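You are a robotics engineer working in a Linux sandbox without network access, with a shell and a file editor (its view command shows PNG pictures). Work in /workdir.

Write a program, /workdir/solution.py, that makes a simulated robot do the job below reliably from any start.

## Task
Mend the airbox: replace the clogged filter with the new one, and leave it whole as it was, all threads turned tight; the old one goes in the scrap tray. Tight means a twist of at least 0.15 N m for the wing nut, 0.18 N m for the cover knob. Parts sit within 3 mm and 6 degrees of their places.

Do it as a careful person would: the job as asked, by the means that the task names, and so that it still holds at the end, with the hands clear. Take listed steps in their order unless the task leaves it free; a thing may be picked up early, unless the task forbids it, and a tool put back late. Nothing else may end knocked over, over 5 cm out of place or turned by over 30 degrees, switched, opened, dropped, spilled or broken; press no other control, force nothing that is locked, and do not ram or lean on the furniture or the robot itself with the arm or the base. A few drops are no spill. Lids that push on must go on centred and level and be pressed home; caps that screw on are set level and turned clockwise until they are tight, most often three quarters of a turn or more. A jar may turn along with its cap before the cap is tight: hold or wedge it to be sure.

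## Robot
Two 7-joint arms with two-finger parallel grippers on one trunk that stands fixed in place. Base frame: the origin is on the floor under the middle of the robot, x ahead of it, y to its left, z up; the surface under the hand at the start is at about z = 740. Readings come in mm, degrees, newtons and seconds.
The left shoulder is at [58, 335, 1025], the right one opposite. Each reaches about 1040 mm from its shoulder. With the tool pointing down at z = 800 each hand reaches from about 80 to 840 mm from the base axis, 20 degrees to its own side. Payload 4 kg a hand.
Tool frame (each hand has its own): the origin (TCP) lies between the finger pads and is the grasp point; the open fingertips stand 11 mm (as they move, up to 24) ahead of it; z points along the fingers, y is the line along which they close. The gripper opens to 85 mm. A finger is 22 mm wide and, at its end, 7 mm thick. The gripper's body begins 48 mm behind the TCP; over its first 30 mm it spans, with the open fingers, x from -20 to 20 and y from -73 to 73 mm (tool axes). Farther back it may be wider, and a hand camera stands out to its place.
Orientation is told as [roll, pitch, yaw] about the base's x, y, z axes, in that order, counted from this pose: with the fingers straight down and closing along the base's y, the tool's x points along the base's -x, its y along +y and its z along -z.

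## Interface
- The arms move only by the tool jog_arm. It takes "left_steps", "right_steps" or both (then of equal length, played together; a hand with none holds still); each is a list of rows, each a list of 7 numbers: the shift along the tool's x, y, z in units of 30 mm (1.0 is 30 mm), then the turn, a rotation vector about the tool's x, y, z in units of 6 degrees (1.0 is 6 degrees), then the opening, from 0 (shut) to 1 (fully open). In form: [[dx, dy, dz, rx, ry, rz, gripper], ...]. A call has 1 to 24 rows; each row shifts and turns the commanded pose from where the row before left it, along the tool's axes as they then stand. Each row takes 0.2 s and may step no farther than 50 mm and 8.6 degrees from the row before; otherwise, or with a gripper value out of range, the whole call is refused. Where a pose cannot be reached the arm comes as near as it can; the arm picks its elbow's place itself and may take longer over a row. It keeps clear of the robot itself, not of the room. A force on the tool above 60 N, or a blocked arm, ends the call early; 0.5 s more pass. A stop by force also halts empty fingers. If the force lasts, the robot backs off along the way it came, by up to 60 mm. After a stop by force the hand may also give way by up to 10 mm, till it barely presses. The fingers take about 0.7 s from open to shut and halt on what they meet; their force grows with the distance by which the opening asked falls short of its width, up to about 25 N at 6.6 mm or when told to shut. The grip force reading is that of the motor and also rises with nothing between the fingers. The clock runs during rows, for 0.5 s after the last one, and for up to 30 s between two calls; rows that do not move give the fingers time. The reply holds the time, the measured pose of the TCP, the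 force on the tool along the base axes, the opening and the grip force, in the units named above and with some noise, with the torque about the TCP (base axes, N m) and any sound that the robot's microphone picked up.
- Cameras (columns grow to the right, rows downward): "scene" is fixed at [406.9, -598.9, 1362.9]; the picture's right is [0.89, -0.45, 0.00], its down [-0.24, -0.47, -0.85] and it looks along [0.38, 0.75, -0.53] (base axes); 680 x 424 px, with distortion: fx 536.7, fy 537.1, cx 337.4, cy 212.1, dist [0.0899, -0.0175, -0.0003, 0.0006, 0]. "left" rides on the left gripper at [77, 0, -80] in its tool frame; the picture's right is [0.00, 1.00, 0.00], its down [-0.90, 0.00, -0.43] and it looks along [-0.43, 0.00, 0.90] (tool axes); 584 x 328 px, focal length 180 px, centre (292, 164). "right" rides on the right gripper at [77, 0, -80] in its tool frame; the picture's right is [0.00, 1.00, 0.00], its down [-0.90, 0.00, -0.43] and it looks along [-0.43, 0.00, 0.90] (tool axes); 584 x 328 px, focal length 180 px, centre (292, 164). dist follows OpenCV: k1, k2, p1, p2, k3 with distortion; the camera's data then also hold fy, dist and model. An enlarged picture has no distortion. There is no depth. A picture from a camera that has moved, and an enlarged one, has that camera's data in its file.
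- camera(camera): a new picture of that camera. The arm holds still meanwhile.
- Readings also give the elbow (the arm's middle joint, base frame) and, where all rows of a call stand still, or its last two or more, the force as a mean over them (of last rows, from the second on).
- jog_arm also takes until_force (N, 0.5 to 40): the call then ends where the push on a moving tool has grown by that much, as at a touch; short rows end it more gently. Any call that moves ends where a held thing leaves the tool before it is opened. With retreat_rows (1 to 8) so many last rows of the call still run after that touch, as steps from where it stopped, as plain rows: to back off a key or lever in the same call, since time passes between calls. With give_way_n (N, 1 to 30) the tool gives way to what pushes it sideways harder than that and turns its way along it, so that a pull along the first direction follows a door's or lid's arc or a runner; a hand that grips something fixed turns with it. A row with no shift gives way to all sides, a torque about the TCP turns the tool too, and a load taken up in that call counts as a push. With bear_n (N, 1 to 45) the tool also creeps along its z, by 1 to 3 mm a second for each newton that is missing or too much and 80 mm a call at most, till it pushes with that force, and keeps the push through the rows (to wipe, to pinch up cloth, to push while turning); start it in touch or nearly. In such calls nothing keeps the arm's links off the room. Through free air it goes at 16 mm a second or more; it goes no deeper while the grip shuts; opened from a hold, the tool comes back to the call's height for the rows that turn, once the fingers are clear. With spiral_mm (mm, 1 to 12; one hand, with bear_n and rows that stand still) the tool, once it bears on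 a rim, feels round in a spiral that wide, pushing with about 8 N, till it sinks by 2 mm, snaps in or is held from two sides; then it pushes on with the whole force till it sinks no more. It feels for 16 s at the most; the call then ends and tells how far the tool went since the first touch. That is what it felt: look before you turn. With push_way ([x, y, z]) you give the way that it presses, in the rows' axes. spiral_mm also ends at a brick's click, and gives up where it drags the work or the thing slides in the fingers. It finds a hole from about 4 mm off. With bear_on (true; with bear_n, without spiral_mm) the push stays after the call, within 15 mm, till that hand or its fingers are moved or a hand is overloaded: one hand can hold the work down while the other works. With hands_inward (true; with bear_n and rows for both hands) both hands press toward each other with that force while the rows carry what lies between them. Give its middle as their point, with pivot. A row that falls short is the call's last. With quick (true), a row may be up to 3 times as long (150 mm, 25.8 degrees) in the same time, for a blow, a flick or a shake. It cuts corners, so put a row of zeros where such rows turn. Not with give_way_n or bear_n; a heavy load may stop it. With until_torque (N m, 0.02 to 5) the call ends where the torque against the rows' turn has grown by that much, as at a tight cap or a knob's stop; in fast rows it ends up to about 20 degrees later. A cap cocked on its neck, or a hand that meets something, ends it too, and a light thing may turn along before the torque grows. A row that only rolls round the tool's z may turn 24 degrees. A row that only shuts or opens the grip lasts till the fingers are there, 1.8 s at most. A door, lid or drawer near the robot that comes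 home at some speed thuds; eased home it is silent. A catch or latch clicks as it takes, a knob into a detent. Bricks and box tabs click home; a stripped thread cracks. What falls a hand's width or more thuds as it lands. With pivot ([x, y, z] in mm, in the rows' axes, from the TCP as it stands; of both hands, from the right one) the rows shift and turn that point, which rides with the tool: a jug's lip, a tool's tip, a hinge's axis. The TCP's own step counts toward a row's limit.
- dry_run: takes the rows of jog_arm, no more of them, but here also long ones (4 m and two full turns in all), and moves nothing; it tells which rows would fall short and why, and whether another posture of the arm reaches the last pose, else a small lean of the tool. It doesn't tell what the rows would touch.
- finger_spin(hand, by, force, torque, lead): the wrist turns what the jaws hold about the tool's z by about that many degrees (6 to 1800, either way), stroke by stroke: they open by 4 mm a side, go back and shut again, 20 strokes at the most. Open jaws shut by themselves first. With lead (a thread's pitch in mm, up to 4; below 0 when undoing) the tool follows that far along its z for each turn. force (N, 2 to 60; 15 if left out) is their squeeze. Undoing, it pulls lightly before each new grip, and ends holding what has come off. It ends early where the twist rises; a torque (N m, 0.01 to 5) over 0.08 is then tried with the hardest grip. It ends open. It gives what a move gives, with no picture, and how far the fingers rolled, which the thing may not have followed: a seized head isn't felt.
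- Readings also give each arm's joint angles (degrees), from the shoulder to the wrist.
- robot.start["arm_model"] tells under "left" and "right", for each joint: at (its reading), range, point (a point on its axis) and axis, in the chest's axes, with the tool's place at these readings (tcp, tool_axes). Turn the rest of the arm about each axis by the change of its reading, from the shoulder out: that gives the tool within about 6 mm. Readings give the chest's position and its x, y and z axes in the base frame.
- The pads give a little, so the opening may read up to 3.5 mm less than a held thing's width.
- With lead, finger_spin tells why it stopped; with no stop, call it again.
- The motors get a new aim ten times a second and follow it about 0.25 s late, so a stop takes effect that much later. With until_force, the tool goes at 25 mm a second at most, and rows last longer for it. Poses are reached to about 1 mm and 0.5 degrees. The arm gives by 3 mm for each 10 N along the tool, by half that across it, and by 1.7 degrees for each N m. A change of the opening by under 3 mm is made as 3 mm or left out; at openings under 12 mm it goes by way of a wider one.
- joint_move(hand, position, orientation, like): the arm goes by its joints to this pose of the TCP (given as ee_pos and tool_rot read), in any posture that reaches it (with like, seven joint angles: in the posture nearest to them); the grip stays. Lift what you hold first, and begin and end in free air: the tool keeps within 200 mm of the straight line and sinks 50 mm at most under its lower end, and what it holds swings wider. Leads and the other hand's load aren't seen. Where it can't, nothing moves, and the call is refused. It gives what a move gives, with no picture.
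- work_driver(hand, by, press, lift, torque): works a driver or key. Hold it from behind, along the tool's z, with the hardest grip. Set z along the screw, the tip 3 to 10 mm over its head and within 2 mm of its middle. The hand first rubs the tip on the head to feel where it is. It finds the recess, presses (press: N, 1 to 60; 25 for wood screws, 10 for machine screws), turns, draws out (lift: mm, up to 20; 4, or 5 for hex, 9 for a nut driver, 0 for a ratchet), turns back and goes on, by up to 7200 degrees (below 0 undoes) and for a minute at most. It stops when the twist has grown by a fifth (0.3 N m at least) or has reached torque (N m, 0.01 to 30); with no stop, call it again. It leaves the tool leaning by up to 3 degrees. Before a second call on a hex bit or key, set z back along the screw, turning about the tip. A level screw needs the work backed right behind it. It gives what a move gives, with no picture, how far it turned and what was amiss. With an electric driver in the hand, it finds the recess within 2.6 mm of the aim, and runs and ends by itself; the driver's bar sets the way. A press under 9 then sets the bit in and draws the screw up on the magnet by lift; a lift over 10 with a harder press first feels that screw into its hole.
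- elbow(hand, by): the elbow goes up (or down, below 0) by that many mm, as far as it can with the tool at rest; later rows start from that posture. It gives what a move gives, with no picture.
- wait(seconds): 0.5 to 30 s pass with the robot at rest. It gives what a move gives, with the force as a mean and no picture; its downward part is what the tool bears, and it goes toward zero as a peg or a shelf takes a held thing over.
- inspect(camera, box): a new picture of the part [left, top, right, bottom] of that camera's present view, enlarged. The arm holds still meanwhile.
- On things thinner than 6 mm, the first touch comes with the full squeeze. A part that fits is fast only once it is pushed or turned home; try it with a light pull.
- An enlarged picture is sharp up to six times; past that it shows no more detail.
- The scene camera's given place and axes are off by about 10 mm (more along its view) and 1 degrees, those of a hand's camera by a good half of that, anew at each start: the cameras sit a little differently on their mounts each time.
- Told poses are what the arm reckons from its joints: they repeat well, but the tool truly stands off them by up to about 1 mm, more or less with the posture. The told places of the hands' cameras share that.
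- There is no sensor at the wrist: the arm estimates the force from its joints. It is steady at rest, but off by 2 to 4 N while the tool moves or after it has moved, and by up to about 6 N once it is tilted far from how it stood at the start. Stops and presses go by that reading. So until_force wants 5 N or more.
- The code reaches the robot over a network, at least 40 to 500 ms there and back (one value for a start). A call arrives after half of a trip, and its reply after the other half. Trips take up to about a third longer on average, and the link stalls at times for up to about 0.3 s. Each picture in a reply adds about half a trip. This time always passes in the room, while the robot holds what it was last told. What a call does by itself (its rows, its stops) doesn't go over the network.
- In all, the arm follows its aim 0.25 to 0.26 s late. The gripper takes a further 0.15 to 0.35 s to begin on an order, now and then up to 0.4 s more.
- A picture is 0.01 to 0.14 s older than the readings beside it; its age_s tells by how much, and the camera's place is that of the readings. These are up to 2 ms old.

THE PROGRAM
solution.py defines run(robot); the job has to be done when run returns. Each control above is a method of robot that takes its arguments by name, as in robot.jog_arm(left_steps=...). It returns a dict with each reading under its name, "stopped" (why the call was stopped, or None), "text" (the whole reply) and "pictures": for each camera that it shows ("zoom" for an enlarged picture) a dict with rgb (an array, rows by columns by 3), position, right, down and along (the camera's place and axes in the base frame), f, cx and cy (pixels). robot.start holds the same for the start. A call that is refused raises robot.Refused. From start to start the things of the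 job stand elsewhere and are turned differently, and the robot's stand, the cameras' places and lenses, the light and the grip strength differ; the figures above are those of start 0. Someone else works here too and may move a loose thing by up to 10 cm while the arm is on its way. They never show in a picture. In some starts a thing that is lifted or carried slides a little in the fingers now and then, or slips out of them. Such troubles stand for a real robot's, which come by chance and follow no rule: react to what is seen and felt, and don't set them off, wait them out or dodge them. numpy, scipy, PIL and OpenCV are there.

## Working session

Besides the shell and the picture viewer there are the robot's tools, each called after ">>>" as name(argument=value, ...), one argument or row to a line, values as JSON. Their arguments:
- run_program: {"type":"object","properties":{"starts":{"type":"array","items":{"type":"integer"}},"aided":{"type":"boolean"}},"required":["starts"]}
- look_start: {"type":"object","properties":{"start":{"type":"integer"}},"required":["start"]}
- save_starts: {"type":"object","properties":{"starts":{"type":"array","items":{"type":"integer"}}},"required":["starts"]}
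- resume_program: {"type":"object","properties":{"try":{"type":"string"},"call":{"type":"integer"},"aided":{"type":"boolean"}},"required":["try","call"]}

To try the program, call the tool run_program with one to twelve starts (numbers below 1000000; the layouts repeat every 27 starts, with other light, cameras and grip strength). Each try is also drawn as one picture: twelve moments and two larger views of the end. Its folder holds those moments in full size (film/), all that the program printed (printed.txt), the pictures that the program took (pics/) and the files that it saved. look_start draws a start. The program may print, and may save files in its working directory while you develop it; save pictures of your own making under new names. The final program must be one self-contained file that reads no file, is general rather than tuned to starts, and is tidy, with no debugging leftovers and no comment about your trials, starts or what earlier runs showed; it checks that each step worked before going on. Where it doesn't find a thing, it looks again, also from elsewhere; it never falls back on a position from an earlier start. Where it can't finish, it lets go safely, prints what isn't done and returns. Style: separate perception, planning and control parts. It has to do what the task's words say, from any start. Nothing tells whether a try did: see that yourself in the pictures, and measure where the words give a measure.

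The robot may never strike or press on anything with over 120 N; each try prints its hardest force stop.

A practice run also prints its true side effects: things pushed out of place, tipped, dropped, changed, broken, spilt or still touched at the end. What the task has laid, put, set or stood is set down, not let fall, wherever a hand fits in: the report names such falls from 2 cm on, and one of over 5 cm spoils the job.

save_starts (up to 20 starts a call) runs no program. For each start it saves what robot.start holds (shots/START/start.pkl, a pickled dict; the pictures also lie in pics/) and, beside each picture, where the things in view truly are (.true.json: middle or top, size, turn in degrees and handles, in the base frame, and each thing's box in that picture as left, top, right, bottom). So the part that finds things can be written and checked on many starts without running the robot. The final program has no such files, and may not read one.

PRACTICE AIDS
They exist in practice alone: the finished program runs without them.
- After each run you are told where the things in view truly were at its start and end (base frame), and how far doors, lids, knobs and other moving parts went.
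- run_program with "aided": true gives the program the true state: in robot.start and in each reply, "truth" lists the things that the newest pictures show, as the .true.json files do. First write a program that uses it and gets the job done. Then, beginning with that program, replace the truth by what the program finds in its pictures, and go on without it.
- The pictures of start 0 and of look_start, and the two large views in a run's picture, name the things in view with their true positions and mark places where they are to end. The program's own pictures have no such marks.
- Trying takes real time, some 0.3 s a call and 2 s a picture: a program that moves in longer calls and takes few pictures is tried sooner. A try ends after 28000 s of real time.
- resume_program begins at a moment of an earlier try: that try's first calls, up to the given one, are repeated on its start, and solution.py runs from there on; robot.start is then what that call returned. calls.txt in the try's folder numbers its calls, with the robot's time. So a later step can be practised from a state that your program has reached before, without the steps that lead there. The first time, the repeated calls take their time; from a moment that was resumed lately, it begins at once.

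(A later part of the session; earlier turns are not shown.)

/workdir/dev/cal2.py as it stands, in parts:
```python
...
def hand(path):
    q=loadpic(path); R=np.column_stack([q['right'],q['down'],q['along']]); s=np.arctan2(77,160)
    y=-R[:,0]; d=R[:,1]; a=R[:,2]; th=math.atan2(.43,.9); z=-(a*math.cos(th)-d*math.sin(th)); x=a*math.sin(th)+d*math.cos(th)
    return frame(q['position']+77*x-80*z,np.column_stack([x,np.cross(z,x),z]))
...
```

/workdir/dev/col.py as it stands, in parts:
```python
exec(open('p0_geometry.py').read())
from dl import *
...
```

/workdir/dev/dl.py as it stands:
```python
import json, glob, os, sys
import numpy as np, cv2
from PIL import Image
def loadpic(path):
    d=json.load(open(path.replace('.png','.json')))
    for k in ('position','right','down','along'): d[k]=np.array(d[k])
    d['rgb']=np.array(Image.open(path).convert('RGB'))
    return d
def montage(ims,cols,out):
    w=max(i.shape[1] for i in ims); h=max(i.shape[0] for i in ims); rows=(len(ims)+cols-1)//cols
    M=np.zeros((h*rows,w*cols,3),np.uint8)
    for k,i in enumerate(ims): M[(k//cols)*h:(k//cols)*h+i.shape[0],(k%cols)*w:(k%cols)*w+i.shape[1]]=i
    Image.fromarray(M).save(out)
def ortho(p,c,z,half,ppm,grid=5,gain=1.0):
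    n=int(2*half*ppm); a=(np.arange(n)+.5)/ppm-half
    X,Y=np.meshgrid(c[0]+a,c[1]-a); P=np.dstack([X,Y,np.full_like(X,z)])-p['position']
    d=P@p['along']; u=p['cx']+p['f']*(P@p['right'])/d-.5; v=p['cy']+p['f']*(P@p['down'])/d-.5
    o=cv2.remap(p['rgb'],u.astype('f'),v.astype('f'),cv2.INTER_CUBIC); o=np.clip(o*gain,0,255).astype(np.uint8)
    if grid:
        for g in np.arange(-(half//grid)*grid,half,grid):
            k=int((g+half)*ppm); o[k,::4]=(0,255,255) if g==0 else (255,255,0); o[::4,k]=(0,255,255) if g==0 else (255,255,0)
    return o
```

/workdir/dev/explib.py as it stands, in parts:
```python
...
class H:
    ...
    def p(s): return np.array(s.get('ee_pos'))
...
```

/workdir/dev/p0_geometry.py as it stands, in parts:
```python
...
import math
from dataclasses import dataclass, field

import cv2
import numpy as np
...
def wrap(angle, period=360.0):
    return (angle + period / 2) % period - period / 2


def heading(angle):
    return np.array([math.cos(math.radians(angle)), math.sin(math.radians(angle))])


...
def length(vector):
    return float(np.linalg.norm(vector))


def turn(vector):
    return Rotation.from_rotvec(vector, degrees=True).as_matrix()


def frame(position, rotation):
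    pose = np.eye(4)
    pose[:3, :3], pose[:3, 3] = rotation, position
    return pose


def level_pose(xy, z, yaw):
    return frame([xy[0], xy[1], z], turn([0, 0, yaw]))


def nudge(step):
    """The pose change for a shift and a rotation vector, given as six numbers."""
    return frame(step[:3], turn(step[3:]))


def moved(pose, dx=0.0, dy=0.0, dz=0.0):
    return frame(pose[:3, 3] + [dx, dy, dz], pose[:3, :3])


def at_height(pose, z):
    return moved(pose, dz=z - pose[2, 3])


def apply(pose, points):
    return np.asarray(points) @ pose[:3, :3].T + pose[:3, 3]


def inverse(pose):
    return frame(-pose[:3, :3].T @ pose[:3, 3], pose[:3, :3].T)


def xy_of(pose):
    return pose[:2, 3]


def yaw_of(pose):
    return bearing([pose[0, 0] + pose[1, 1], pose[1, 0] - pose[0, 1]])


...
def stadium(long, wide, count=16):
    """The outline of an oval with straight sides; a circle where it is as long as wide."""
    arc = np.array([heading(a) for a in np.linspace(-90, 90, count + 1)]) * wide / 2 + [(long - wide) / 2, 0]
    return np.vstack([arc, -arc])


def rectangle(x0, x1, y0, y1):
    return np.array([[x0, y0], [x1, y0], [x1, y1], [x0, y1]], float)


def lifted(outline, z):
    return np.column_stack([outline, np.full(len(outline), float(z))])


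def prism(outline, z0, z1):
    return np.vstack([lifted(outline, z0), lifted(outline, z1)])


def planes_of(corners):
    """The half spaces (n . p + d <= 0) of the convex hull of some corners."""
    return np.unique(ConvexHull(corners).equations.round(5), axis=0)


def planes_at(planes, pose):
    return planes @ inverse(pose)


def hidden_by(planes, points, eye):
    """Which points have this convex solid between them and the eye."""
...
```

View /tmp/o.png

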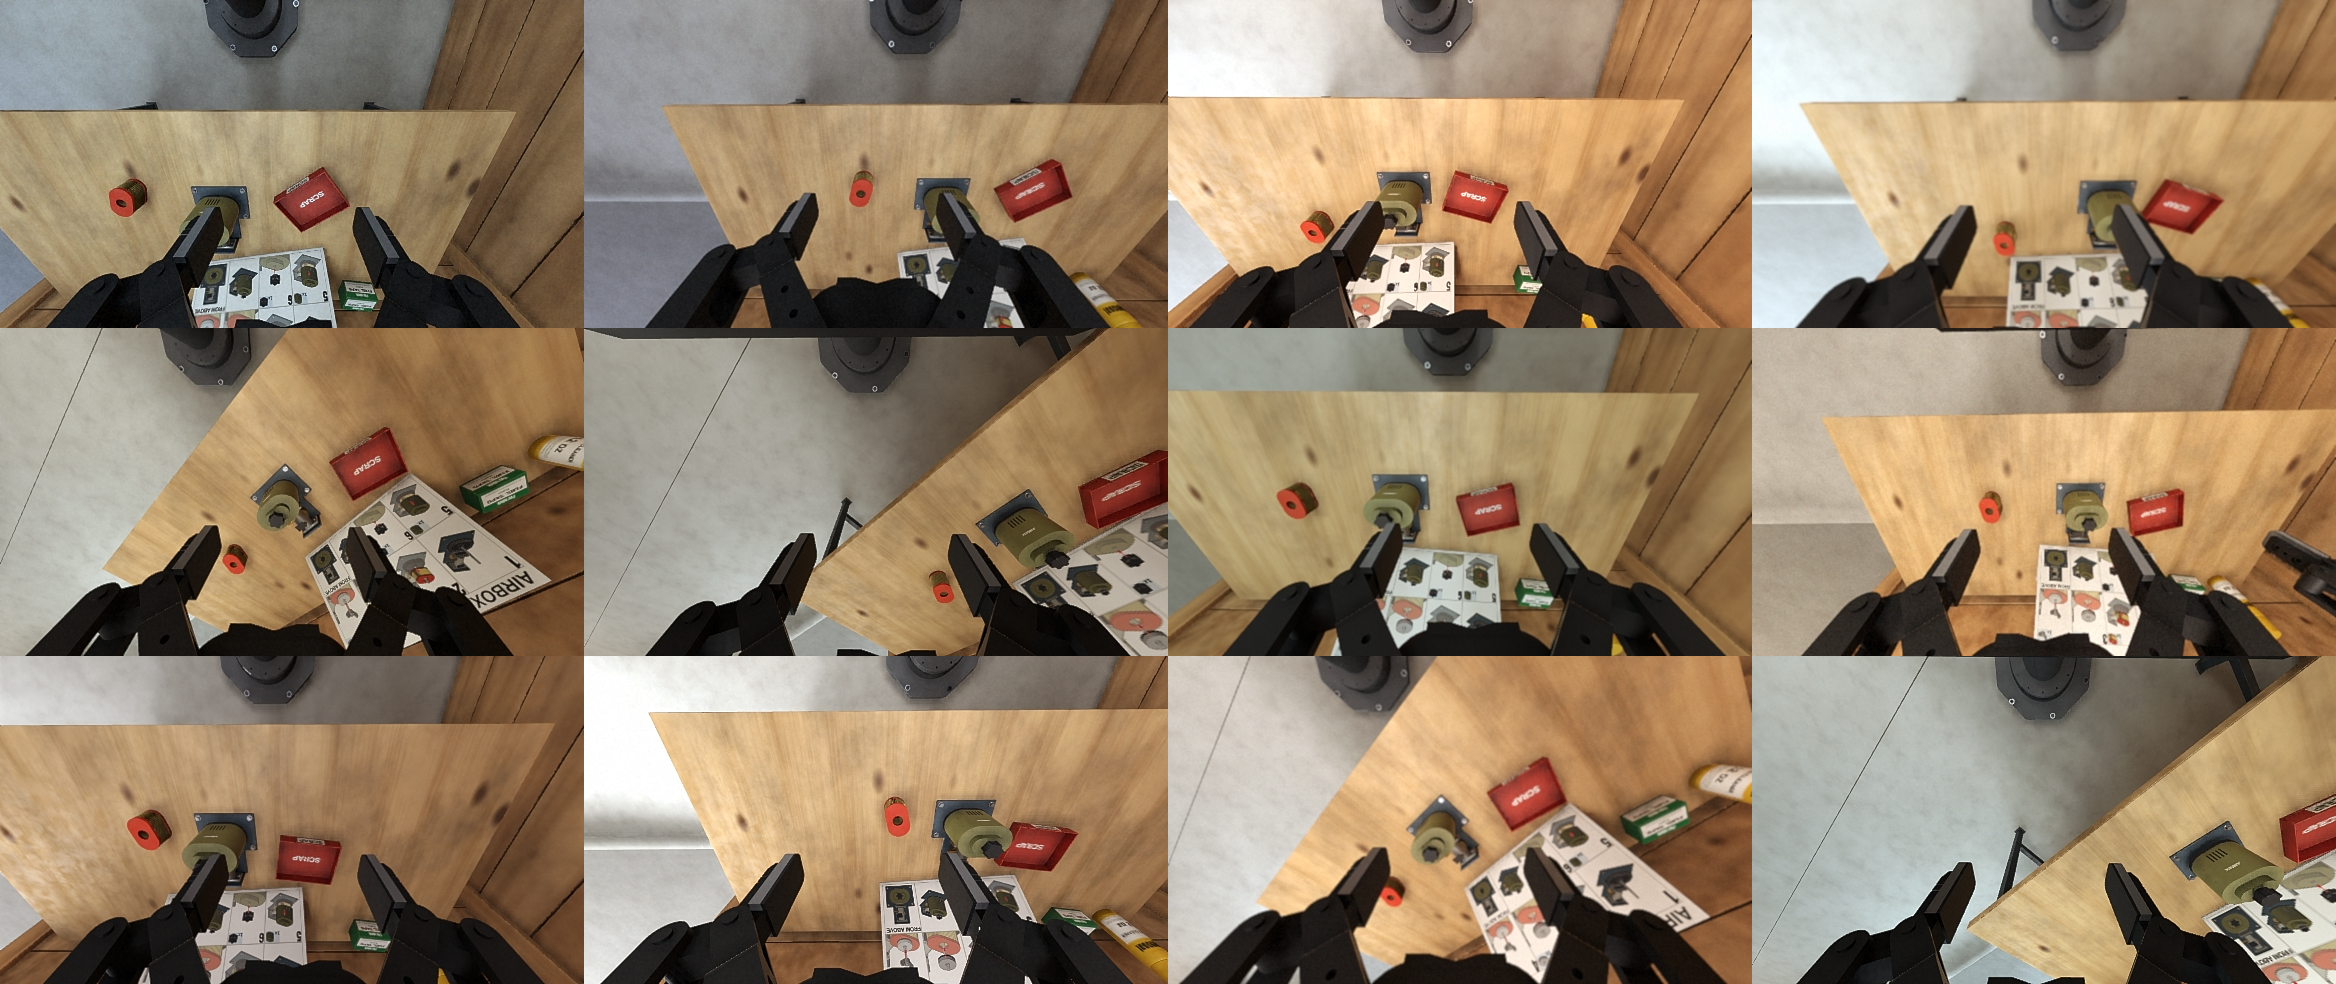

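```bash
cd /workdir/dev; cat > p1_parts.py <<'EOF'
# ======================================================================================================================
# The things of the job
# ======================================================================================================================

TABLE = 740.0
STUD_TOP = 138.0            # over the table
TRAY_FLOOR = 4.0


@dataclass(eq=False)
class Part:
    name: str
    solids: list            # convex pieces, each given by its corners
    lines: list = ()        # closed lines that show as edges in a picture
    colour: str = None      # what its top looks like; bare metal mirrors whatever is around
    period: float = 180.0   # the turn after which it looks the same; 0 for a round one
    seat: float = 0.0       # its underside over the table, when it is home on the stud
    width: float = 0.0      # between the pads
    opening: float = 0.0    # of the jaws, to come and go
    grip: float = 0.0       # the TCP over its underside
    pitch: float = 0.0      # of its thread
    stroke: float = 0.0     # how far one grip turns it
    planes: list = field(init=False)

    def __post_init__(self):
        corners = np.vstack(self.solids)
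        self.height = corners[:, 2].max()
        self.radius = np.linalg.norm(corners[:, :2], axis=1).max()
        self.planes = [planes_of(solid) for solid in self.solids]
        samples = [along_line(line, self.radius / 18) for line in self.lines]
        if samples:
            self.points, self.tangents = (np.vstack(column) for column in zip(*samples))

    def planes_at(self, pose):
        return [planes @ inverse(pose) for planes in self.planes]


def circle(radius, z):
    return lifted(stadium(2 * radius, 2 * radius), z)


def knob_outline():
    angles = np.arange(0, 360, 2.5)
    off_lobe = np.radians(wrap(angles, 60))
    lobe = 13.5 * np.cos(off_lobe) + np.sqrt(np.maximum(4.78 ** 2 - (13.5 * np.sin(off_lobe)) ** 2, 0))
    return np.array([heading(a) for a in angles]) * np.maximum(lobe, 14.3)[:, None]


def wing_face(end, y):
    profile = [(6.2, 10), (10.4, 17), (15.8, 18), (18.9, 15.7), (18.9, 8), (9.2, 1.2), (6.2, 1.2)]
    return np.array([(end * x, y, z) for x, z in profile])


def filter_part(name, colour):
    outline = stadium(88, 54)
    return Part(name, [prism(outline, 0, 50)], [lifted(outline, 50), circle(12.5, 50), lifted(outline, 0)], colour,
                seat=30, width=54, opening=66, grip=65)


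NEW_FILTER = filter_part('new filter', 'red')
OLD_FILTER = filter_part('clogged filter', None)
PLATE = Part('sealing plate', [prism(stadium(42, 42), 0, 10)], [circle(21, 10), circle(4.5, 10), circle(21, 0)],
             period=0, seat=80, width=42, opening=60, grip=25)
NUT = Part('wing nut', [prism(stadium(16.7, 16.7), 0, 10)]
           + [np.vstack([wing_face(end, -2), wing_face(end, 2)]) for end in (-1, 1)],
           [circle(8.3, 10), circle(4.2, 10)] + [wing_face(end, y) for end in (-1, 1) for y in (-2, 2)],
           seat=90, width=17, opening=50, grip=26, pitch=1.25, stroke=180)
COVER = Part('cover', [prism(stadium(112, 78), 0, 84), prism(stadium(66, 38), 80, 98)],
             [lifted(stadium(112, 78), 84), lifted(stadium(66, 38), 98), lifted(stadium(112, 78), 0)], 'olive',
             seat=30, width=38, opening=56, grip=108)
KNOB = Part('cover knob', [prism(stadium(29, 29), 0, 20)], [lifted(knob_outline(), 20)], 'black',
            period=60, seat=128, width=33, opening=52, grip=26, pitch=1.0, stroke=240)
TRAY = Part('scrap tray', [prism(rectangle(-80, 80, -65, 65), 0, 30)],
            [lifted(rectangle(-80, 80, -65, 65), z) for z in (0, 30)], 'red')
BASE = Part('airbox', [prism(rectangle(-74, 74, -54, 54), 0, 10), prism(stadium(114, 82), 0, 34),
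                       prism(rectangle(-40, 40, 50, 134), 0, 92), prism(stadium(8.5, 8.5), 0, STUD_TOP)])
STACK = (KNOB, COVER, NUT, PLATE)


def finger_solids(opening):
    """The fingers and the gripper's body in the hand's frame, a little oversize."""
    tip = -24.5 + 13.0 * (opening / 85) ** 3
    solids = [prism(rectangle(-24, 24, -75, 75), tip + 50, 110)]
    for side in (-1, 1):
        inner, outer, link = side * opening / 2, side * (opening / 2 + 14), side * (opening / 2 + 38)
        solids.append(prism(rectangle(-11.5, 11.5, inner, outer), tip + 2, tip + 50))
        solids.append(prism(rectangle(-18, 18, inner + 3 * side, link), tip + 38, tip + 60))
    return solids


EOF
python3 - <<'EOF'
s=open('p0_geometry.py').read()
s=s.replace('''def planes_at(planes, pose):
    return planes @ inverse(pose)


''','')
s=s.replace('''def planes_of(corners):''','''def along_line(line, spacing):
    """Evenly spaced points on a closed line, and its direction at each of them."""
    sides = np.roll(line, -1, axis=0) - line
    sizes = np.linalg.norm(sides, axis=1)
    ends = np.cumsum(sizes)
    marks = np.arange(spacing / 2, ends[-1], spacing)
    index = np.searchsorted(ends, marks)
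    tangents = sides[index] / sizes[index, None]
    return line[index] + tangents * (marks - ends[index] + sizes[index])[:, None], tangents


def planes_of(corners):''')
s=s.replace('from dataclasses import dataclass, field\n','from dataclasses import dataclass, field\nfrom functools import cached_property\n')
open('p0_geometry.py','w').write(s)
EOF
cat > p2_perception.py <<'EOF'
# ======================================================================================================================
# Perception
# ======================================================================================================================

# Bounds on log(red / green), log(green / blue) and log(brightness), less those of the table top.
COLOURS = {'wood': ((-0.08, 0.30), (-0.14, 0.28), (-1.10, 0.60)),
           'red': ((0.40, 2.00), (-0.60, 0.25), (-1.50, 0.50)),
           'olive': ((-0.35, -0.08), (-0.14, 0.25), (-1.00, 0.40)),
           'black': ((-0.35, 0.12), (-0.60, -0.12), (-3.00, -0.35))}
SURE = 0.62                 # the share of a part's edges that has to show for it to count as seen

# How far a fit may stray from its start: shifts along, and turns about, the part's x, y and z.
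STANDING = np.array([20, 20, 0.3, 0.05, 0.05, 20])
ANY_HEIGHT = np.array([20, 20, 10, 0.05, 0.05, 20])
HELD = np.array([5, 1, 2, 0.3, 3, 5])
CAMERA_ERROR = np.array([4, 4, 8, 0.7, 0.7, 0.7])


def tints_of(rgb):
    logs = np.log(cv2.blur(rgb.astype(np.float32), (2, 2)) + 8)
    return np.dstack([logs[..., 0] - logs[..., 1], logs[..., 1] - logs[..., 2], logs.mean(axis=2)])


def table_tint(rgb):
    """The tint of the table top in a wide picture; it stands in for a white balance."""
    tints = tints_of(rgb).reshape(-1, 3)
    warm = tints[(tints[:, 0] > 0.08) & (tints[:, 1] > 0.18) & (tints[:, 2] > 4.0)]
    return np.median(warm if len(warm) else tints, axis=0)


def camera_pose(picture):
    left, _, right = np.linalg.svd(np.column_stack([picture['right'], picture['down'], picture['along']]))
    return frame(picture['position'], left @ right)


def pixels_at(image, places):
    places = places.astype(np.float32)
    return cv2.remap(image, places[..., 0], places[..., 1], cv2.INTER_LINEAR, borderMode=cv2.BORDER_REPLICATE)


class View:
    """A picture from a hand's camera, with the poses of that camera and of its hand."""

    def __init__(self, picture, mount, error, table, opening):
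        self.rgb, self.focal = np.asarray(picture['rgb']), picture['f']
        self.centre = np.array([picture['cx'], picture['cy']]) - 0.5
        self.told = camera_pose(picture)
        self.camera = self.told @ error
        self.hand = self.told @ inverse(mount)
        self.table = table
        self.fingers = [planes_of(apply(self.hand, solid)) for solid in finger_solids(opening)]
        self.directions = {}

    @cached_property
    def logs(self):
        return np.log(self.rgb.astype(np.float32) + 15)

    @cached_property
    def smooth(self):
        return cv2.GaussianBlur(self.logs, (0, 0), 0.8)

    @cached_property
    def grain(self):
        return float(np.median(np.linalg.norm(np.diff(self.smooth, axis=1), axis=2)))

    @cached_property
    def tints(self):
        return tints_of(self.rgb) - self.table

    def project(self, points, camera=None):
        local = apply(inverse(self.camera if camera is None else camera), points)
        return local[..., :2] / np.maximum(local[..., 2:], 1.0) * self.focal + self.centre

    def scale(self, point):
        """Pixels for each mm at this point."""
        return self.focal / max(apply(inverse(self.camera), point)[2], 20.0)

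    def shows(self, points, solids=()):
        """Which points lie in the picture, hidden neither by the fingers nor by these solids."""
        places = self.project(points)
        shown = ((places > 3) & (places < np.array(self.rgb.shape[1::-1]) - 4)).all(axis=1)
        for planes in (*self.fingers, *solids):
            shown[shown] = ~hidden_by(planes, points[shown], self.camera[:3, 3])
        return shown

    def has_colour(self, points, colour):
        low, high = np.array(COLOURS[colour]).T
        places = np.clip(self.project(points).round(), 0, np.array(self.rgb.shape[1::-1]) - 1).astype(int)
        tints = self.tints[places[..., 1], places[..., 0]]
        return ((tints > low) & (tints < high)).all(axis=-1)

    def edge_directions(self, blur):
        """For each pixel, cosine and sine of twice the angle across its edge; near zero where there is none."""
        if blur not in self.directions:
            image = cv2.GaussianBlur(self.logs, (0, 0), blur)
            dy, dx = np.gradient(image, axis=(0, 1))
            xx, yy, xy = (dx * dx).sum(axis=2), (dy * dy).sum(axis=2), (dx * dy).sum(axis=2)
            strength = xx + yy + 4 * np.median(xx + yy) + (0.025 / blur) ** 2
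            self.directions[blur] = np.dstack([(xx - yy) / strength, 2 * xy / strength]).astype(np.float32)
        return self.directions[blur]


@dataclass
class Sighting:
    """A part's pose in a view, and the edges in the picture that bear it out."""
    view: View
    part: Part
    pose: np.ndarray
    points: np.ndarray      # on the part's edges, in its own frame
    pixels: np.ndarray      # where they were found
    across: np.ndarray      # the way across each edge in the picture
    share: float            # of the edges that should show, how many lie where they should

    def misses(self, pose, camera=None):
        return ((self.view.project(apply(pose, self.points), camera) - self.pixels) * self.across).sum(axis=1)


def edges_in_view(view, part, pose, others):
    """The part's edge points that show at this pose, where they show, and the ways along and across them."""
    shown = view.shows(apply(pose, part.points), [*part.planes_at(pose), *others])
    points = part.points[shown]
    places = view.project(apply(pose, points))
    along = view.project(apply(pose, points + 0.3 * part.tangents[shown])) - places
    along /= np.maximum(np.linalg.norm(along, axis=1, keepdims=True), 1e-9)
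    return points, places, along, along[:, ::-1] * [-1, 1]


def match_edges(view, part, pose, others, reach):
    """Look across each of the part's edges, so many pixels either way, for an edge in the picture."""
    points, places, along, across = edges_in_view(view, part, pose, others)
    if len(points) < 0.2 * len(part.points):
        return Sighting(view, part, pose, points[:0], places[:0], across[:0], 0.0)
    offsets = np.arange(-reach - 2, reach + 2.01, 0.5)
    lines = places[:, None] + offsets[None, :, None] * across[:, None]
    strips = [pixels_at(view.smooth, lines + shift * along[:, None]) for shift in (-1.5, 0, 1.5)]
    profile = sum(strips) / 3
    slope = np.linalg.norm(profile[:, 2:] - profile[:, :-2], axis=2)
    sideways = np.linalg.norm(strips[2] - strips[0], axis=2)[:, 1:-1] / 3
    offsets = offsets[1:-1]
    peaks = (slope == ndimage.maximum_filter1d(slope, 7, axis=1)) & (np.abs(offsets) <= reach)
    peaks &= (slope > max(0.02, 2.0 * view.grain)) & (sideways < 0.6 * slope)
    merit = peaks * np.sqrt(slope) * np.exp(-(offsets / reach) ** 2)
    found = np.flatnonzero(merit.max(axis=1) > 0)
    best = merit[found].argmax(axis=1)
    before, top, after = (slope[found, best + step] for step in (-1, 0, 1))
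    offset = offsets[best] + 0.25 * (before - after) / (before - 2 * top + after - 1e-9)
    tolerance = max(1.0, 0.02 * part.radius * view.scale(pose[:3, 3]))
    return Sighting(view, part, pose, points[found], places[found] + offset[:, None] * across[found], across[found],
                    float((np.abs(offset) < tolerance).sum() / len(points)))


def solve(misses, start, spreads, noise):
    """Robust least squares: the values, likely within their spreads of zero, that make the misses small."""
    values = np.array(start, float)
    for _ in range(6):
        now = misses(values)
        slopes = np.column_stack([(misses(values + step) - now) / 1e-3 for step in 1e-3 * np.eye(len(values))])
        weights = 0.25 / (noise ** 2 + now ** 2)
        normal = slopes.T @ (slopes * weights[:, None]) + np.diag(spreads ** -2.0)
        values -= np.linalg.solve(normal, slopes.T @ (weights * now) + values / spreads ** 2)
    return values


def search_step(view, part, pose):
    return max(part.radius / 20, 1.2 / view.scale(pose[:3, 3]))


def fit(view, part, start, spreads, others=()):
    """Draw the part's edges onto those of the picture, from a pose that is nearly right."""
    step = search_step(view, part, start) * view.scale(start[:3, 3])
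    values = np.zeros(6)
    for reach in (2.5 * step, 1.6 * step, step, 0.6 * step, 0):
        reach = max(round(reach), 2)
        sighting = match_edges(view, part, start @ nudge(values), others, reach)
        if len(sighting.points) < 12:
            return sighting
        values = solve(lambda v: sighting.misses(start @ nudge(v)), values, spreads, max(0.5, reach / 5))
    return match_edges(view, part, start @ nudge(values), others, 2)


def placements(view, part, guess, radius, turns, others):
    """Slide and turn the part's outline over the picture; gives (merit, pose) of the best place for each turn."""
    step = search_step(view, part, guess)
    marks = np.arange(-(radius // step), radius // step + 1) * step
    shifts = np.array([(x, y, 0.0) for x in marks for y in marks if math.hypot(x, y) <= radius])
    directions = view.edge_directions(max(1, round(0.6 * step * view.scale(guess[:3, 3]))))
    found = []
    for angle in turns:
        pose = guess @ nudge([0, 0, 0, 0, 0, angle])
        points, _, _, across = edges_in_view(view, part, pose, others)
        if len(points) < 0.2 * len(part.points):
            continue
        points, across = points[::2], across[::2]
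        wanted = np.column_stack([across[:, 0] ** 2 - across[:, 1] ** 2, 2 * across[:, 0] * across[:, 1]])
        seen = pixels_at(directions, view.project(apply(pose, points)[None] + shifts[:, None]))
        merit = (seen * wanted).sum(axis=(1, 2)) / (len(points) + 10)
        found.append((merit.max(), moved(pose, *shifts[merit.argmax()])))
    return found


def turns_of(part, within=90.0):
    within = min(within, part.period / 2)
    return np.arange(-within, within + 0.1, 6.0)


def best_apart(found, count, apart):
    """The best few of some (merit, pose), no two of them within this distance and 15 degrees."""
    kept = []
    for merit, pose in sorted(found, key=lambda item: -item[0]):
        if len(kept) < count and all(length(xy_of(pose) - xy_of(other)) > apart
                                     or (apart < 10 and abs(wrap(yaw_of(pose) - yaw_of(other))) > 15)
                                     for _, other in kept):
            kept.append((merit, pose))
    return kept


def colour_share(view, part, pose, others=()):
    """How much of the part's top, just inside its rim, has the part's colour."""
    if part.colour is None:
        return 1.0
    rim = part.lines[0] if part is not TRAY else along_line(part.lines[1], 20)[0]
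    points = apply(pose, rim * [0.8, 0.8, 1])
    shown = view.shows(points, [*part.planes_at(pose), *others])
    return float(view.has_colour(points[shown], part.colour).mean()) if shown.any() else 0.0


def locate(view, part, guess, radius, spreads, others=(), within=90.0):
    """The part near the guess in a close view, or None."""
    starts = best_apart(placements(view, part, guess, radius, turns_of(part, within), others), 3, 3.0)
    sightings = [fit(view, part, pose, spreads, others) for _, pose in starts]
    best = max(sightings, key=lambda sighting: sighting.share, default=None)
    if best and best.share >= SURE and colour_share(view, part, best.pose, others) > 0.5:
        return best
    return None


def candidates(view, part, centre, radius, z, others=()):
    """Where the part may stand at this height in a wide view, as (merit, pose)."""
    tile = max(18.0, 0.6 * part.radius)
    marks = np.arange(-radius, radius + 1, 1.4 * tile)
    spots = np.array([(x, y) for x in marks for y in marks if math.hypot(x, y) <= radius + tile]) + centre
    tops = lifted(spots, z + part.lines[0][0, 2])
    likely = view.shows(tops, others)
    if part.colour:
        patch = lifted(stadium(2, 2, 4), 0)[None] * np.array([0.35, 0.7])[:, None, None] * tile
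        likely &= view.has_colour(tops[:, None] + patch.reshape(-1, 3), part.colour).mean(axis=1) > 0.15
    found = []
    for spot in spots[likely]:
        found += placements(view, part, level_pose(spot, z, 0), tile, turns_of(part)[::2], others)
    return [(merit * colour_share(view, part, pose, others), pose) for merit, pose in best_apart(found, 8, 15.0)]


def calibrate(sightings):
    """The camera's error on its mount, and the parts' poses, from sightings of parts that stood still."""
    poses = {}
    for sighting in sightings:
        poses.setdefault(sighting.part, level_pose(xy_of(sighting.pose), TABLE + sighting.part.seat,
                                                   yaw_of(sighting.pose)))
    parts = list(poses)

    def placed(values, part):
        x, y, angle = values[6 + 3 * parts.index(part):][:3]
        return poses[part] @ nudge([x, y, 0, 0, 0, angle])

    def misses(values):
        error = nudge(values[:6])
        return np.concatenate([s.misses(placed(values, s.part), s.view.told @ error) for s in sightings])

    values = np.zeros(6 + 3 * len(parts))
    spreads = np.concatenate([CAMERA_ERROR, np.full(3 * len(parts), 20.0)])
    for noise in (20, 4, 1, 0.6):
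        values = solve(misses, values, spreads, noise)
    return nudge(values[:6]), {part: placed(values, part) for part in parts}, float(np.median(np.abs(misses(values))))


EOF
cat > lib.py <<'EOF'
import os,sys,time,pickle
D=os.path.dirname(os.path.abspath(__file__))
for f in ('p0_geometry','p1_parts','p2_perception','p3_planning'):
    if os.path.exists(f'{D}/{f}.py'): exec(compile(open(f'{D}/{f}.py').read(),f+'.py','exec'))
from dl import *
def hand_of(d,side): return frame(d[side+'_ee_pos'],Rotation.from_euler('xyz',d[side+'_tool_rot'],degrees=True).as_matrix())
def truth(s):
    T={}
    for c in ('scene','left','right'):
        for t in json.load(open(f'{D}/../shots/{s}/pics/000_{c}.true.json'))['things']:
            if 'centre' in t: T[t['name']]=t
    return T
def draw(view,sights,gain=1):
    im=np.clip(view.rgb*float(gain),0,255).astype(np.uint8)
    for s in sights:
        if s is None: continue
        _,pl,_,_=edges_in_view(view,s.part,s.pose,())
        for a in pl: cv2.circle(im,(int(a[0]*16),int(a[1]*16)),12,(255,0,255),-1,cv2.LINE_AA,4)
        for a in view.project(apply(s.pose,s.points)): cv2.circle(im,(int(a[0]*16),int(a[1]*16)),14,(0,255,0),-1,cv2.LINE_AA,4)
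    return im
def show(p): return np.r_[p[:3,3],Rotation.from_matrix(p[:3,:3]).as_euler('xyz',degrees=True)].round(2)
np.set_printoptions(suppress=True,linewidth=160)
EOF
cat > t2.py <<'EOF'
from lib import *
d=pickle.load(open('../shots/0/start.pkl','rb')); pic=d['pictures']['left']
mount=inverse(hand_of(d,'left'))@camera_pose(pic); tint=table_tint(pic['rgb']); print(mount.round(3),tint)
def V(run,k,err,op=85): return View(loadpic(glob.glob('../runs/%03d_start0/pics/%03d_*.png'%(run,k))[0]),mount,err,tint,op)
S=[];t=time.time()
for k in (7,13,18,23,29,34,39,44):
    v=V(13,k,np.eye(4)); g=level_pose([604,46],770,-86)
    c=locate(v,COVER,g,14,ANY_HEIGHT,KNOB.planes_at(at_height(g,868)),12)
    kn=c and locate(v,KNOB,moved(c.pose,dz=98),4,ANY_HEIGHT)
    print(k,c and (show(c.pose),round(c.share,2)),kn and (show(kn.pose),round(kn.share,2)))
    S+=[s for s in (c,kn) if s]
print(time.time()-t)
err,P,m=calibrate(S); print(show(err),{k.name:show(v) for k,v in P.items()},m)
for sub in ((0,1,6,7,10,11),(2,3,6,7,8,9,12,13)):
    e,Q,m=calibrate([S[i] for i in sub]); print(show(e),{k.name:show(v) for k,v in Q.items()},m)
ims=[]
stud=BASE.planes_at(level_pose([600,50],740,-90))
for run,k,part,g,op,sp in [(13,13,KNOB,([600,50],868,-90),85,ANY_HEIGHT),(6,42,KNOB,([500,200],740,0),85,ANY_HEIGHT),(6,47,COVER,([600,50],770,-90),85,ANY_HEIGHT),(6,73,NUT,([600,50],830,0),85,ANY_HEIGHT),(6,76,NUT,([600,50],830,0),85,ANY_HEIGHT),(6,79,NUT,([600,50],830,0),85,ANY_HEIGHT),
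   (8,119,NUT,([420,200],740,0),85,ANY_HEIGHT),(8,123,PLATE,([600,50],820,0),85,ANY_HEIGHT),(8,138,PLATE,([421,300],740,0),85,ANY_HEIGHT),(8,142,OLD_FILTER,([600,50],770,0),85,ANY_HEIGHT),(10,186,NEW_FILTER,([681,-111],740,0),85,ANY_HEIGHT),
   (8,110,NUT,None,37,HELD),(8,131,PLATE,None,42,HELD),(10,193,NEW_FILTER,None,54,HELD),(6,63,COVER,None,38,HELD)]:
    v=V(run,k,err,op); t=time.time()
    if g: g=level_pose(*g); g=moved(g,3,-4); s=locate(v,part,g,10,sp,stud[3:])
    else:
        g=v.hand@nudge([0,0,-part.grip+(2 if run==8 and k==110 else 0),0,0,0]); s=locate(v,part,g,5,sp,(),90 if part is NUT else 6)
    print(run,k,part.name,s and (show(s.pose if sp is not HELD else inverse(v.hand)@s.pose),round(s.share,2)),round(time.time()-t,2),round(v.grain,4))
    ims.append(draw(v,[s]))
montage(ims,3,'/tmp/o.png')
EOF
python3 t2.py
```

```text
[[  0.      0.903   0.429 -76.5  ]
 [  1.     -0.001   0.      0.1  ]
 [  0.      0.429  -0.903  80.4  ]
 [  0.      0.      0.      1.   ]] [0.28333426 0.39933598 4.721483  ]
7 (array([597.02,  50.9 , 779.91,   0.05,   0.02, -90.64]), 0.95) (array([597.  ,  50.95, 877.21,   0.06,   0.02, -90.4 ]), 0.78)
13 (array([597.5 ,  47.53, 780.08,  -0.  ,   0.03, -90.23]), 0.95) (array([597.46,  47.45, 877.43,  -0.01,   0.03, -90.33]), 0.77)
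18 (array([597.24,  48.09, 779.66,  -0.  ,   0.02, -90.31]), 0.98) (array([597.17,  47.91, 876.79,  -0.  ,   0.02, -90.19]), 0.78)
23 (array([600.57,  46.69, 779.93,  -0.05,   0.01, -89.99]), 0.93) (array([600.88,  46.45, 877.7 ,  -0.05,   0.01, -90.38]), 0.77)
29 (array([603.38,  48.68, 780.12,  -0.01,  -0.  , -90.79]), 0.92) (array([603.46,  48.71, 877.51,  -0.01,  -0.01, -90.36]), 0.85)
34 (array([602.66,  51.85, 780.01,   0.  ,  -0.03, -90.48]), 0.93) (array([602.71,  51.92, 877.28,   0.  ,  -0.03, -90.18]), 0.75)
39 (array([601.36,  47.13, 779.17,  -0.02,   0.  , -90.37]), 0.91) (array([601.56,  47.04, 876.19,  -0.02,   0.  , -90.35]), 0.75)
44 (array([597.68,  47.43, 780.02,   0.  ,   0.03, -90.17]), 0.9) (array([597.63,  47.36, 877.35,   0.  ,   0.03, -90.34]), 0.74)
1.0919115543365479
[-3.03 -0.41  9.46  0.62  0.17 -0.24] {'cover': array([600.05,  49.78, 770.  ,   0.  ,   0.  , -90.09]), 'cover knob': array([600.04,  49.79, 868.  ,   0.  ,   0.  , -90.05])} 0.3462775515128972
[-2.75 -0.73  9.58  0.52  0.08 -0.1 ] {'cover': array([600.06,  49.8 , 770.  ,   0.  ,   0.  , -90.27]), 'cover knob': array([600.09,  49.81, 868.  ,   0.  ,   0.  , -90.23])} 0.25997455906224043
[-2.83 -0.16  9.46  0.7   0.09 -0.13] {'cover': array([600.05,  49.81, 770.  ,   0.  ,   0.  , -90.21]), 'cover knob': array([599.96,  49.81, 868.  ,   0.  ,   0.  , -90.18])} 0.31828960019287056
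13 13 cover knob (array([599.97,  50.06, 867.47,  -0.  ,   0.  , -90.08]), 0.75) 0.09 0.0076
6 42 cover knob (array([500.03, 198.82, 739.44,   0.  ,   0.  ,  29.78]), 0.86) 0.09 0.0054
6 47 cover (array([600.09,  49.68, 770.1 ,   0.  ,   0.01, -90.07]), 0.88) 0.09 0.0067
6 73 wing nut (array([599.84,  49.6 , 830.31,   0.  ,  -0.  , -90.68]), 0.81) 0.1 0.0094
6 76 wing nut (array([600.02,  49.99, 831.35,  -0.  ,   0.  ,  89.24]), 0.83) 0.1 0.0092
6 79 wing nut (array([599.87,  49.74, 829.98,  -0.  ,  -0.  , -89.83]), 0.82) 0.11 0.0087
8 119 wing nut (array([419.83, 199.89, 740.51,  -0.  ,  -0.  ,  29.86]), 0.87) 0.12 0.0053
8 123 sealing plate (array([599.95,  49.99, 820.79,  -0.  ,  -0.  ,   1.25]), 0.97) 0.03 0.0078
8 138 sealing plate (array([420.58, 299.34, 740.39,  -0.01,   0.  ,  -0.1 ]), 0.99) 0.04 0.0046
8 142 clogged filter (array([600.24,  49.97, 770.22,  -0.  ,   0.  , -90.17]), 1.0) 0.08 0.0085
10 186 new filter (array([ 672.87, -115.06,  733.75,   -0.01,    0.02,  -60.3 ]), 0.99) 0.09 0.0091
8 110 wing nut (array([ -0.02,   0.18, -25.95,   0.06,   1.09, -89.66]), 0.88) 0.09 0.0104
8 131 sealing plate (array([  0.92,   0.09, -25.18,   0.34,  -0.41,   2.24]), 0.97) 0.03 0.0089
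10 193 new filter None 0.03 0.0154
6 63 cover (array([  -0.39,   -0.09, -106.64,   -0.07,    0.46,   -0.14]), 0.97) 0.04 0.0074
```

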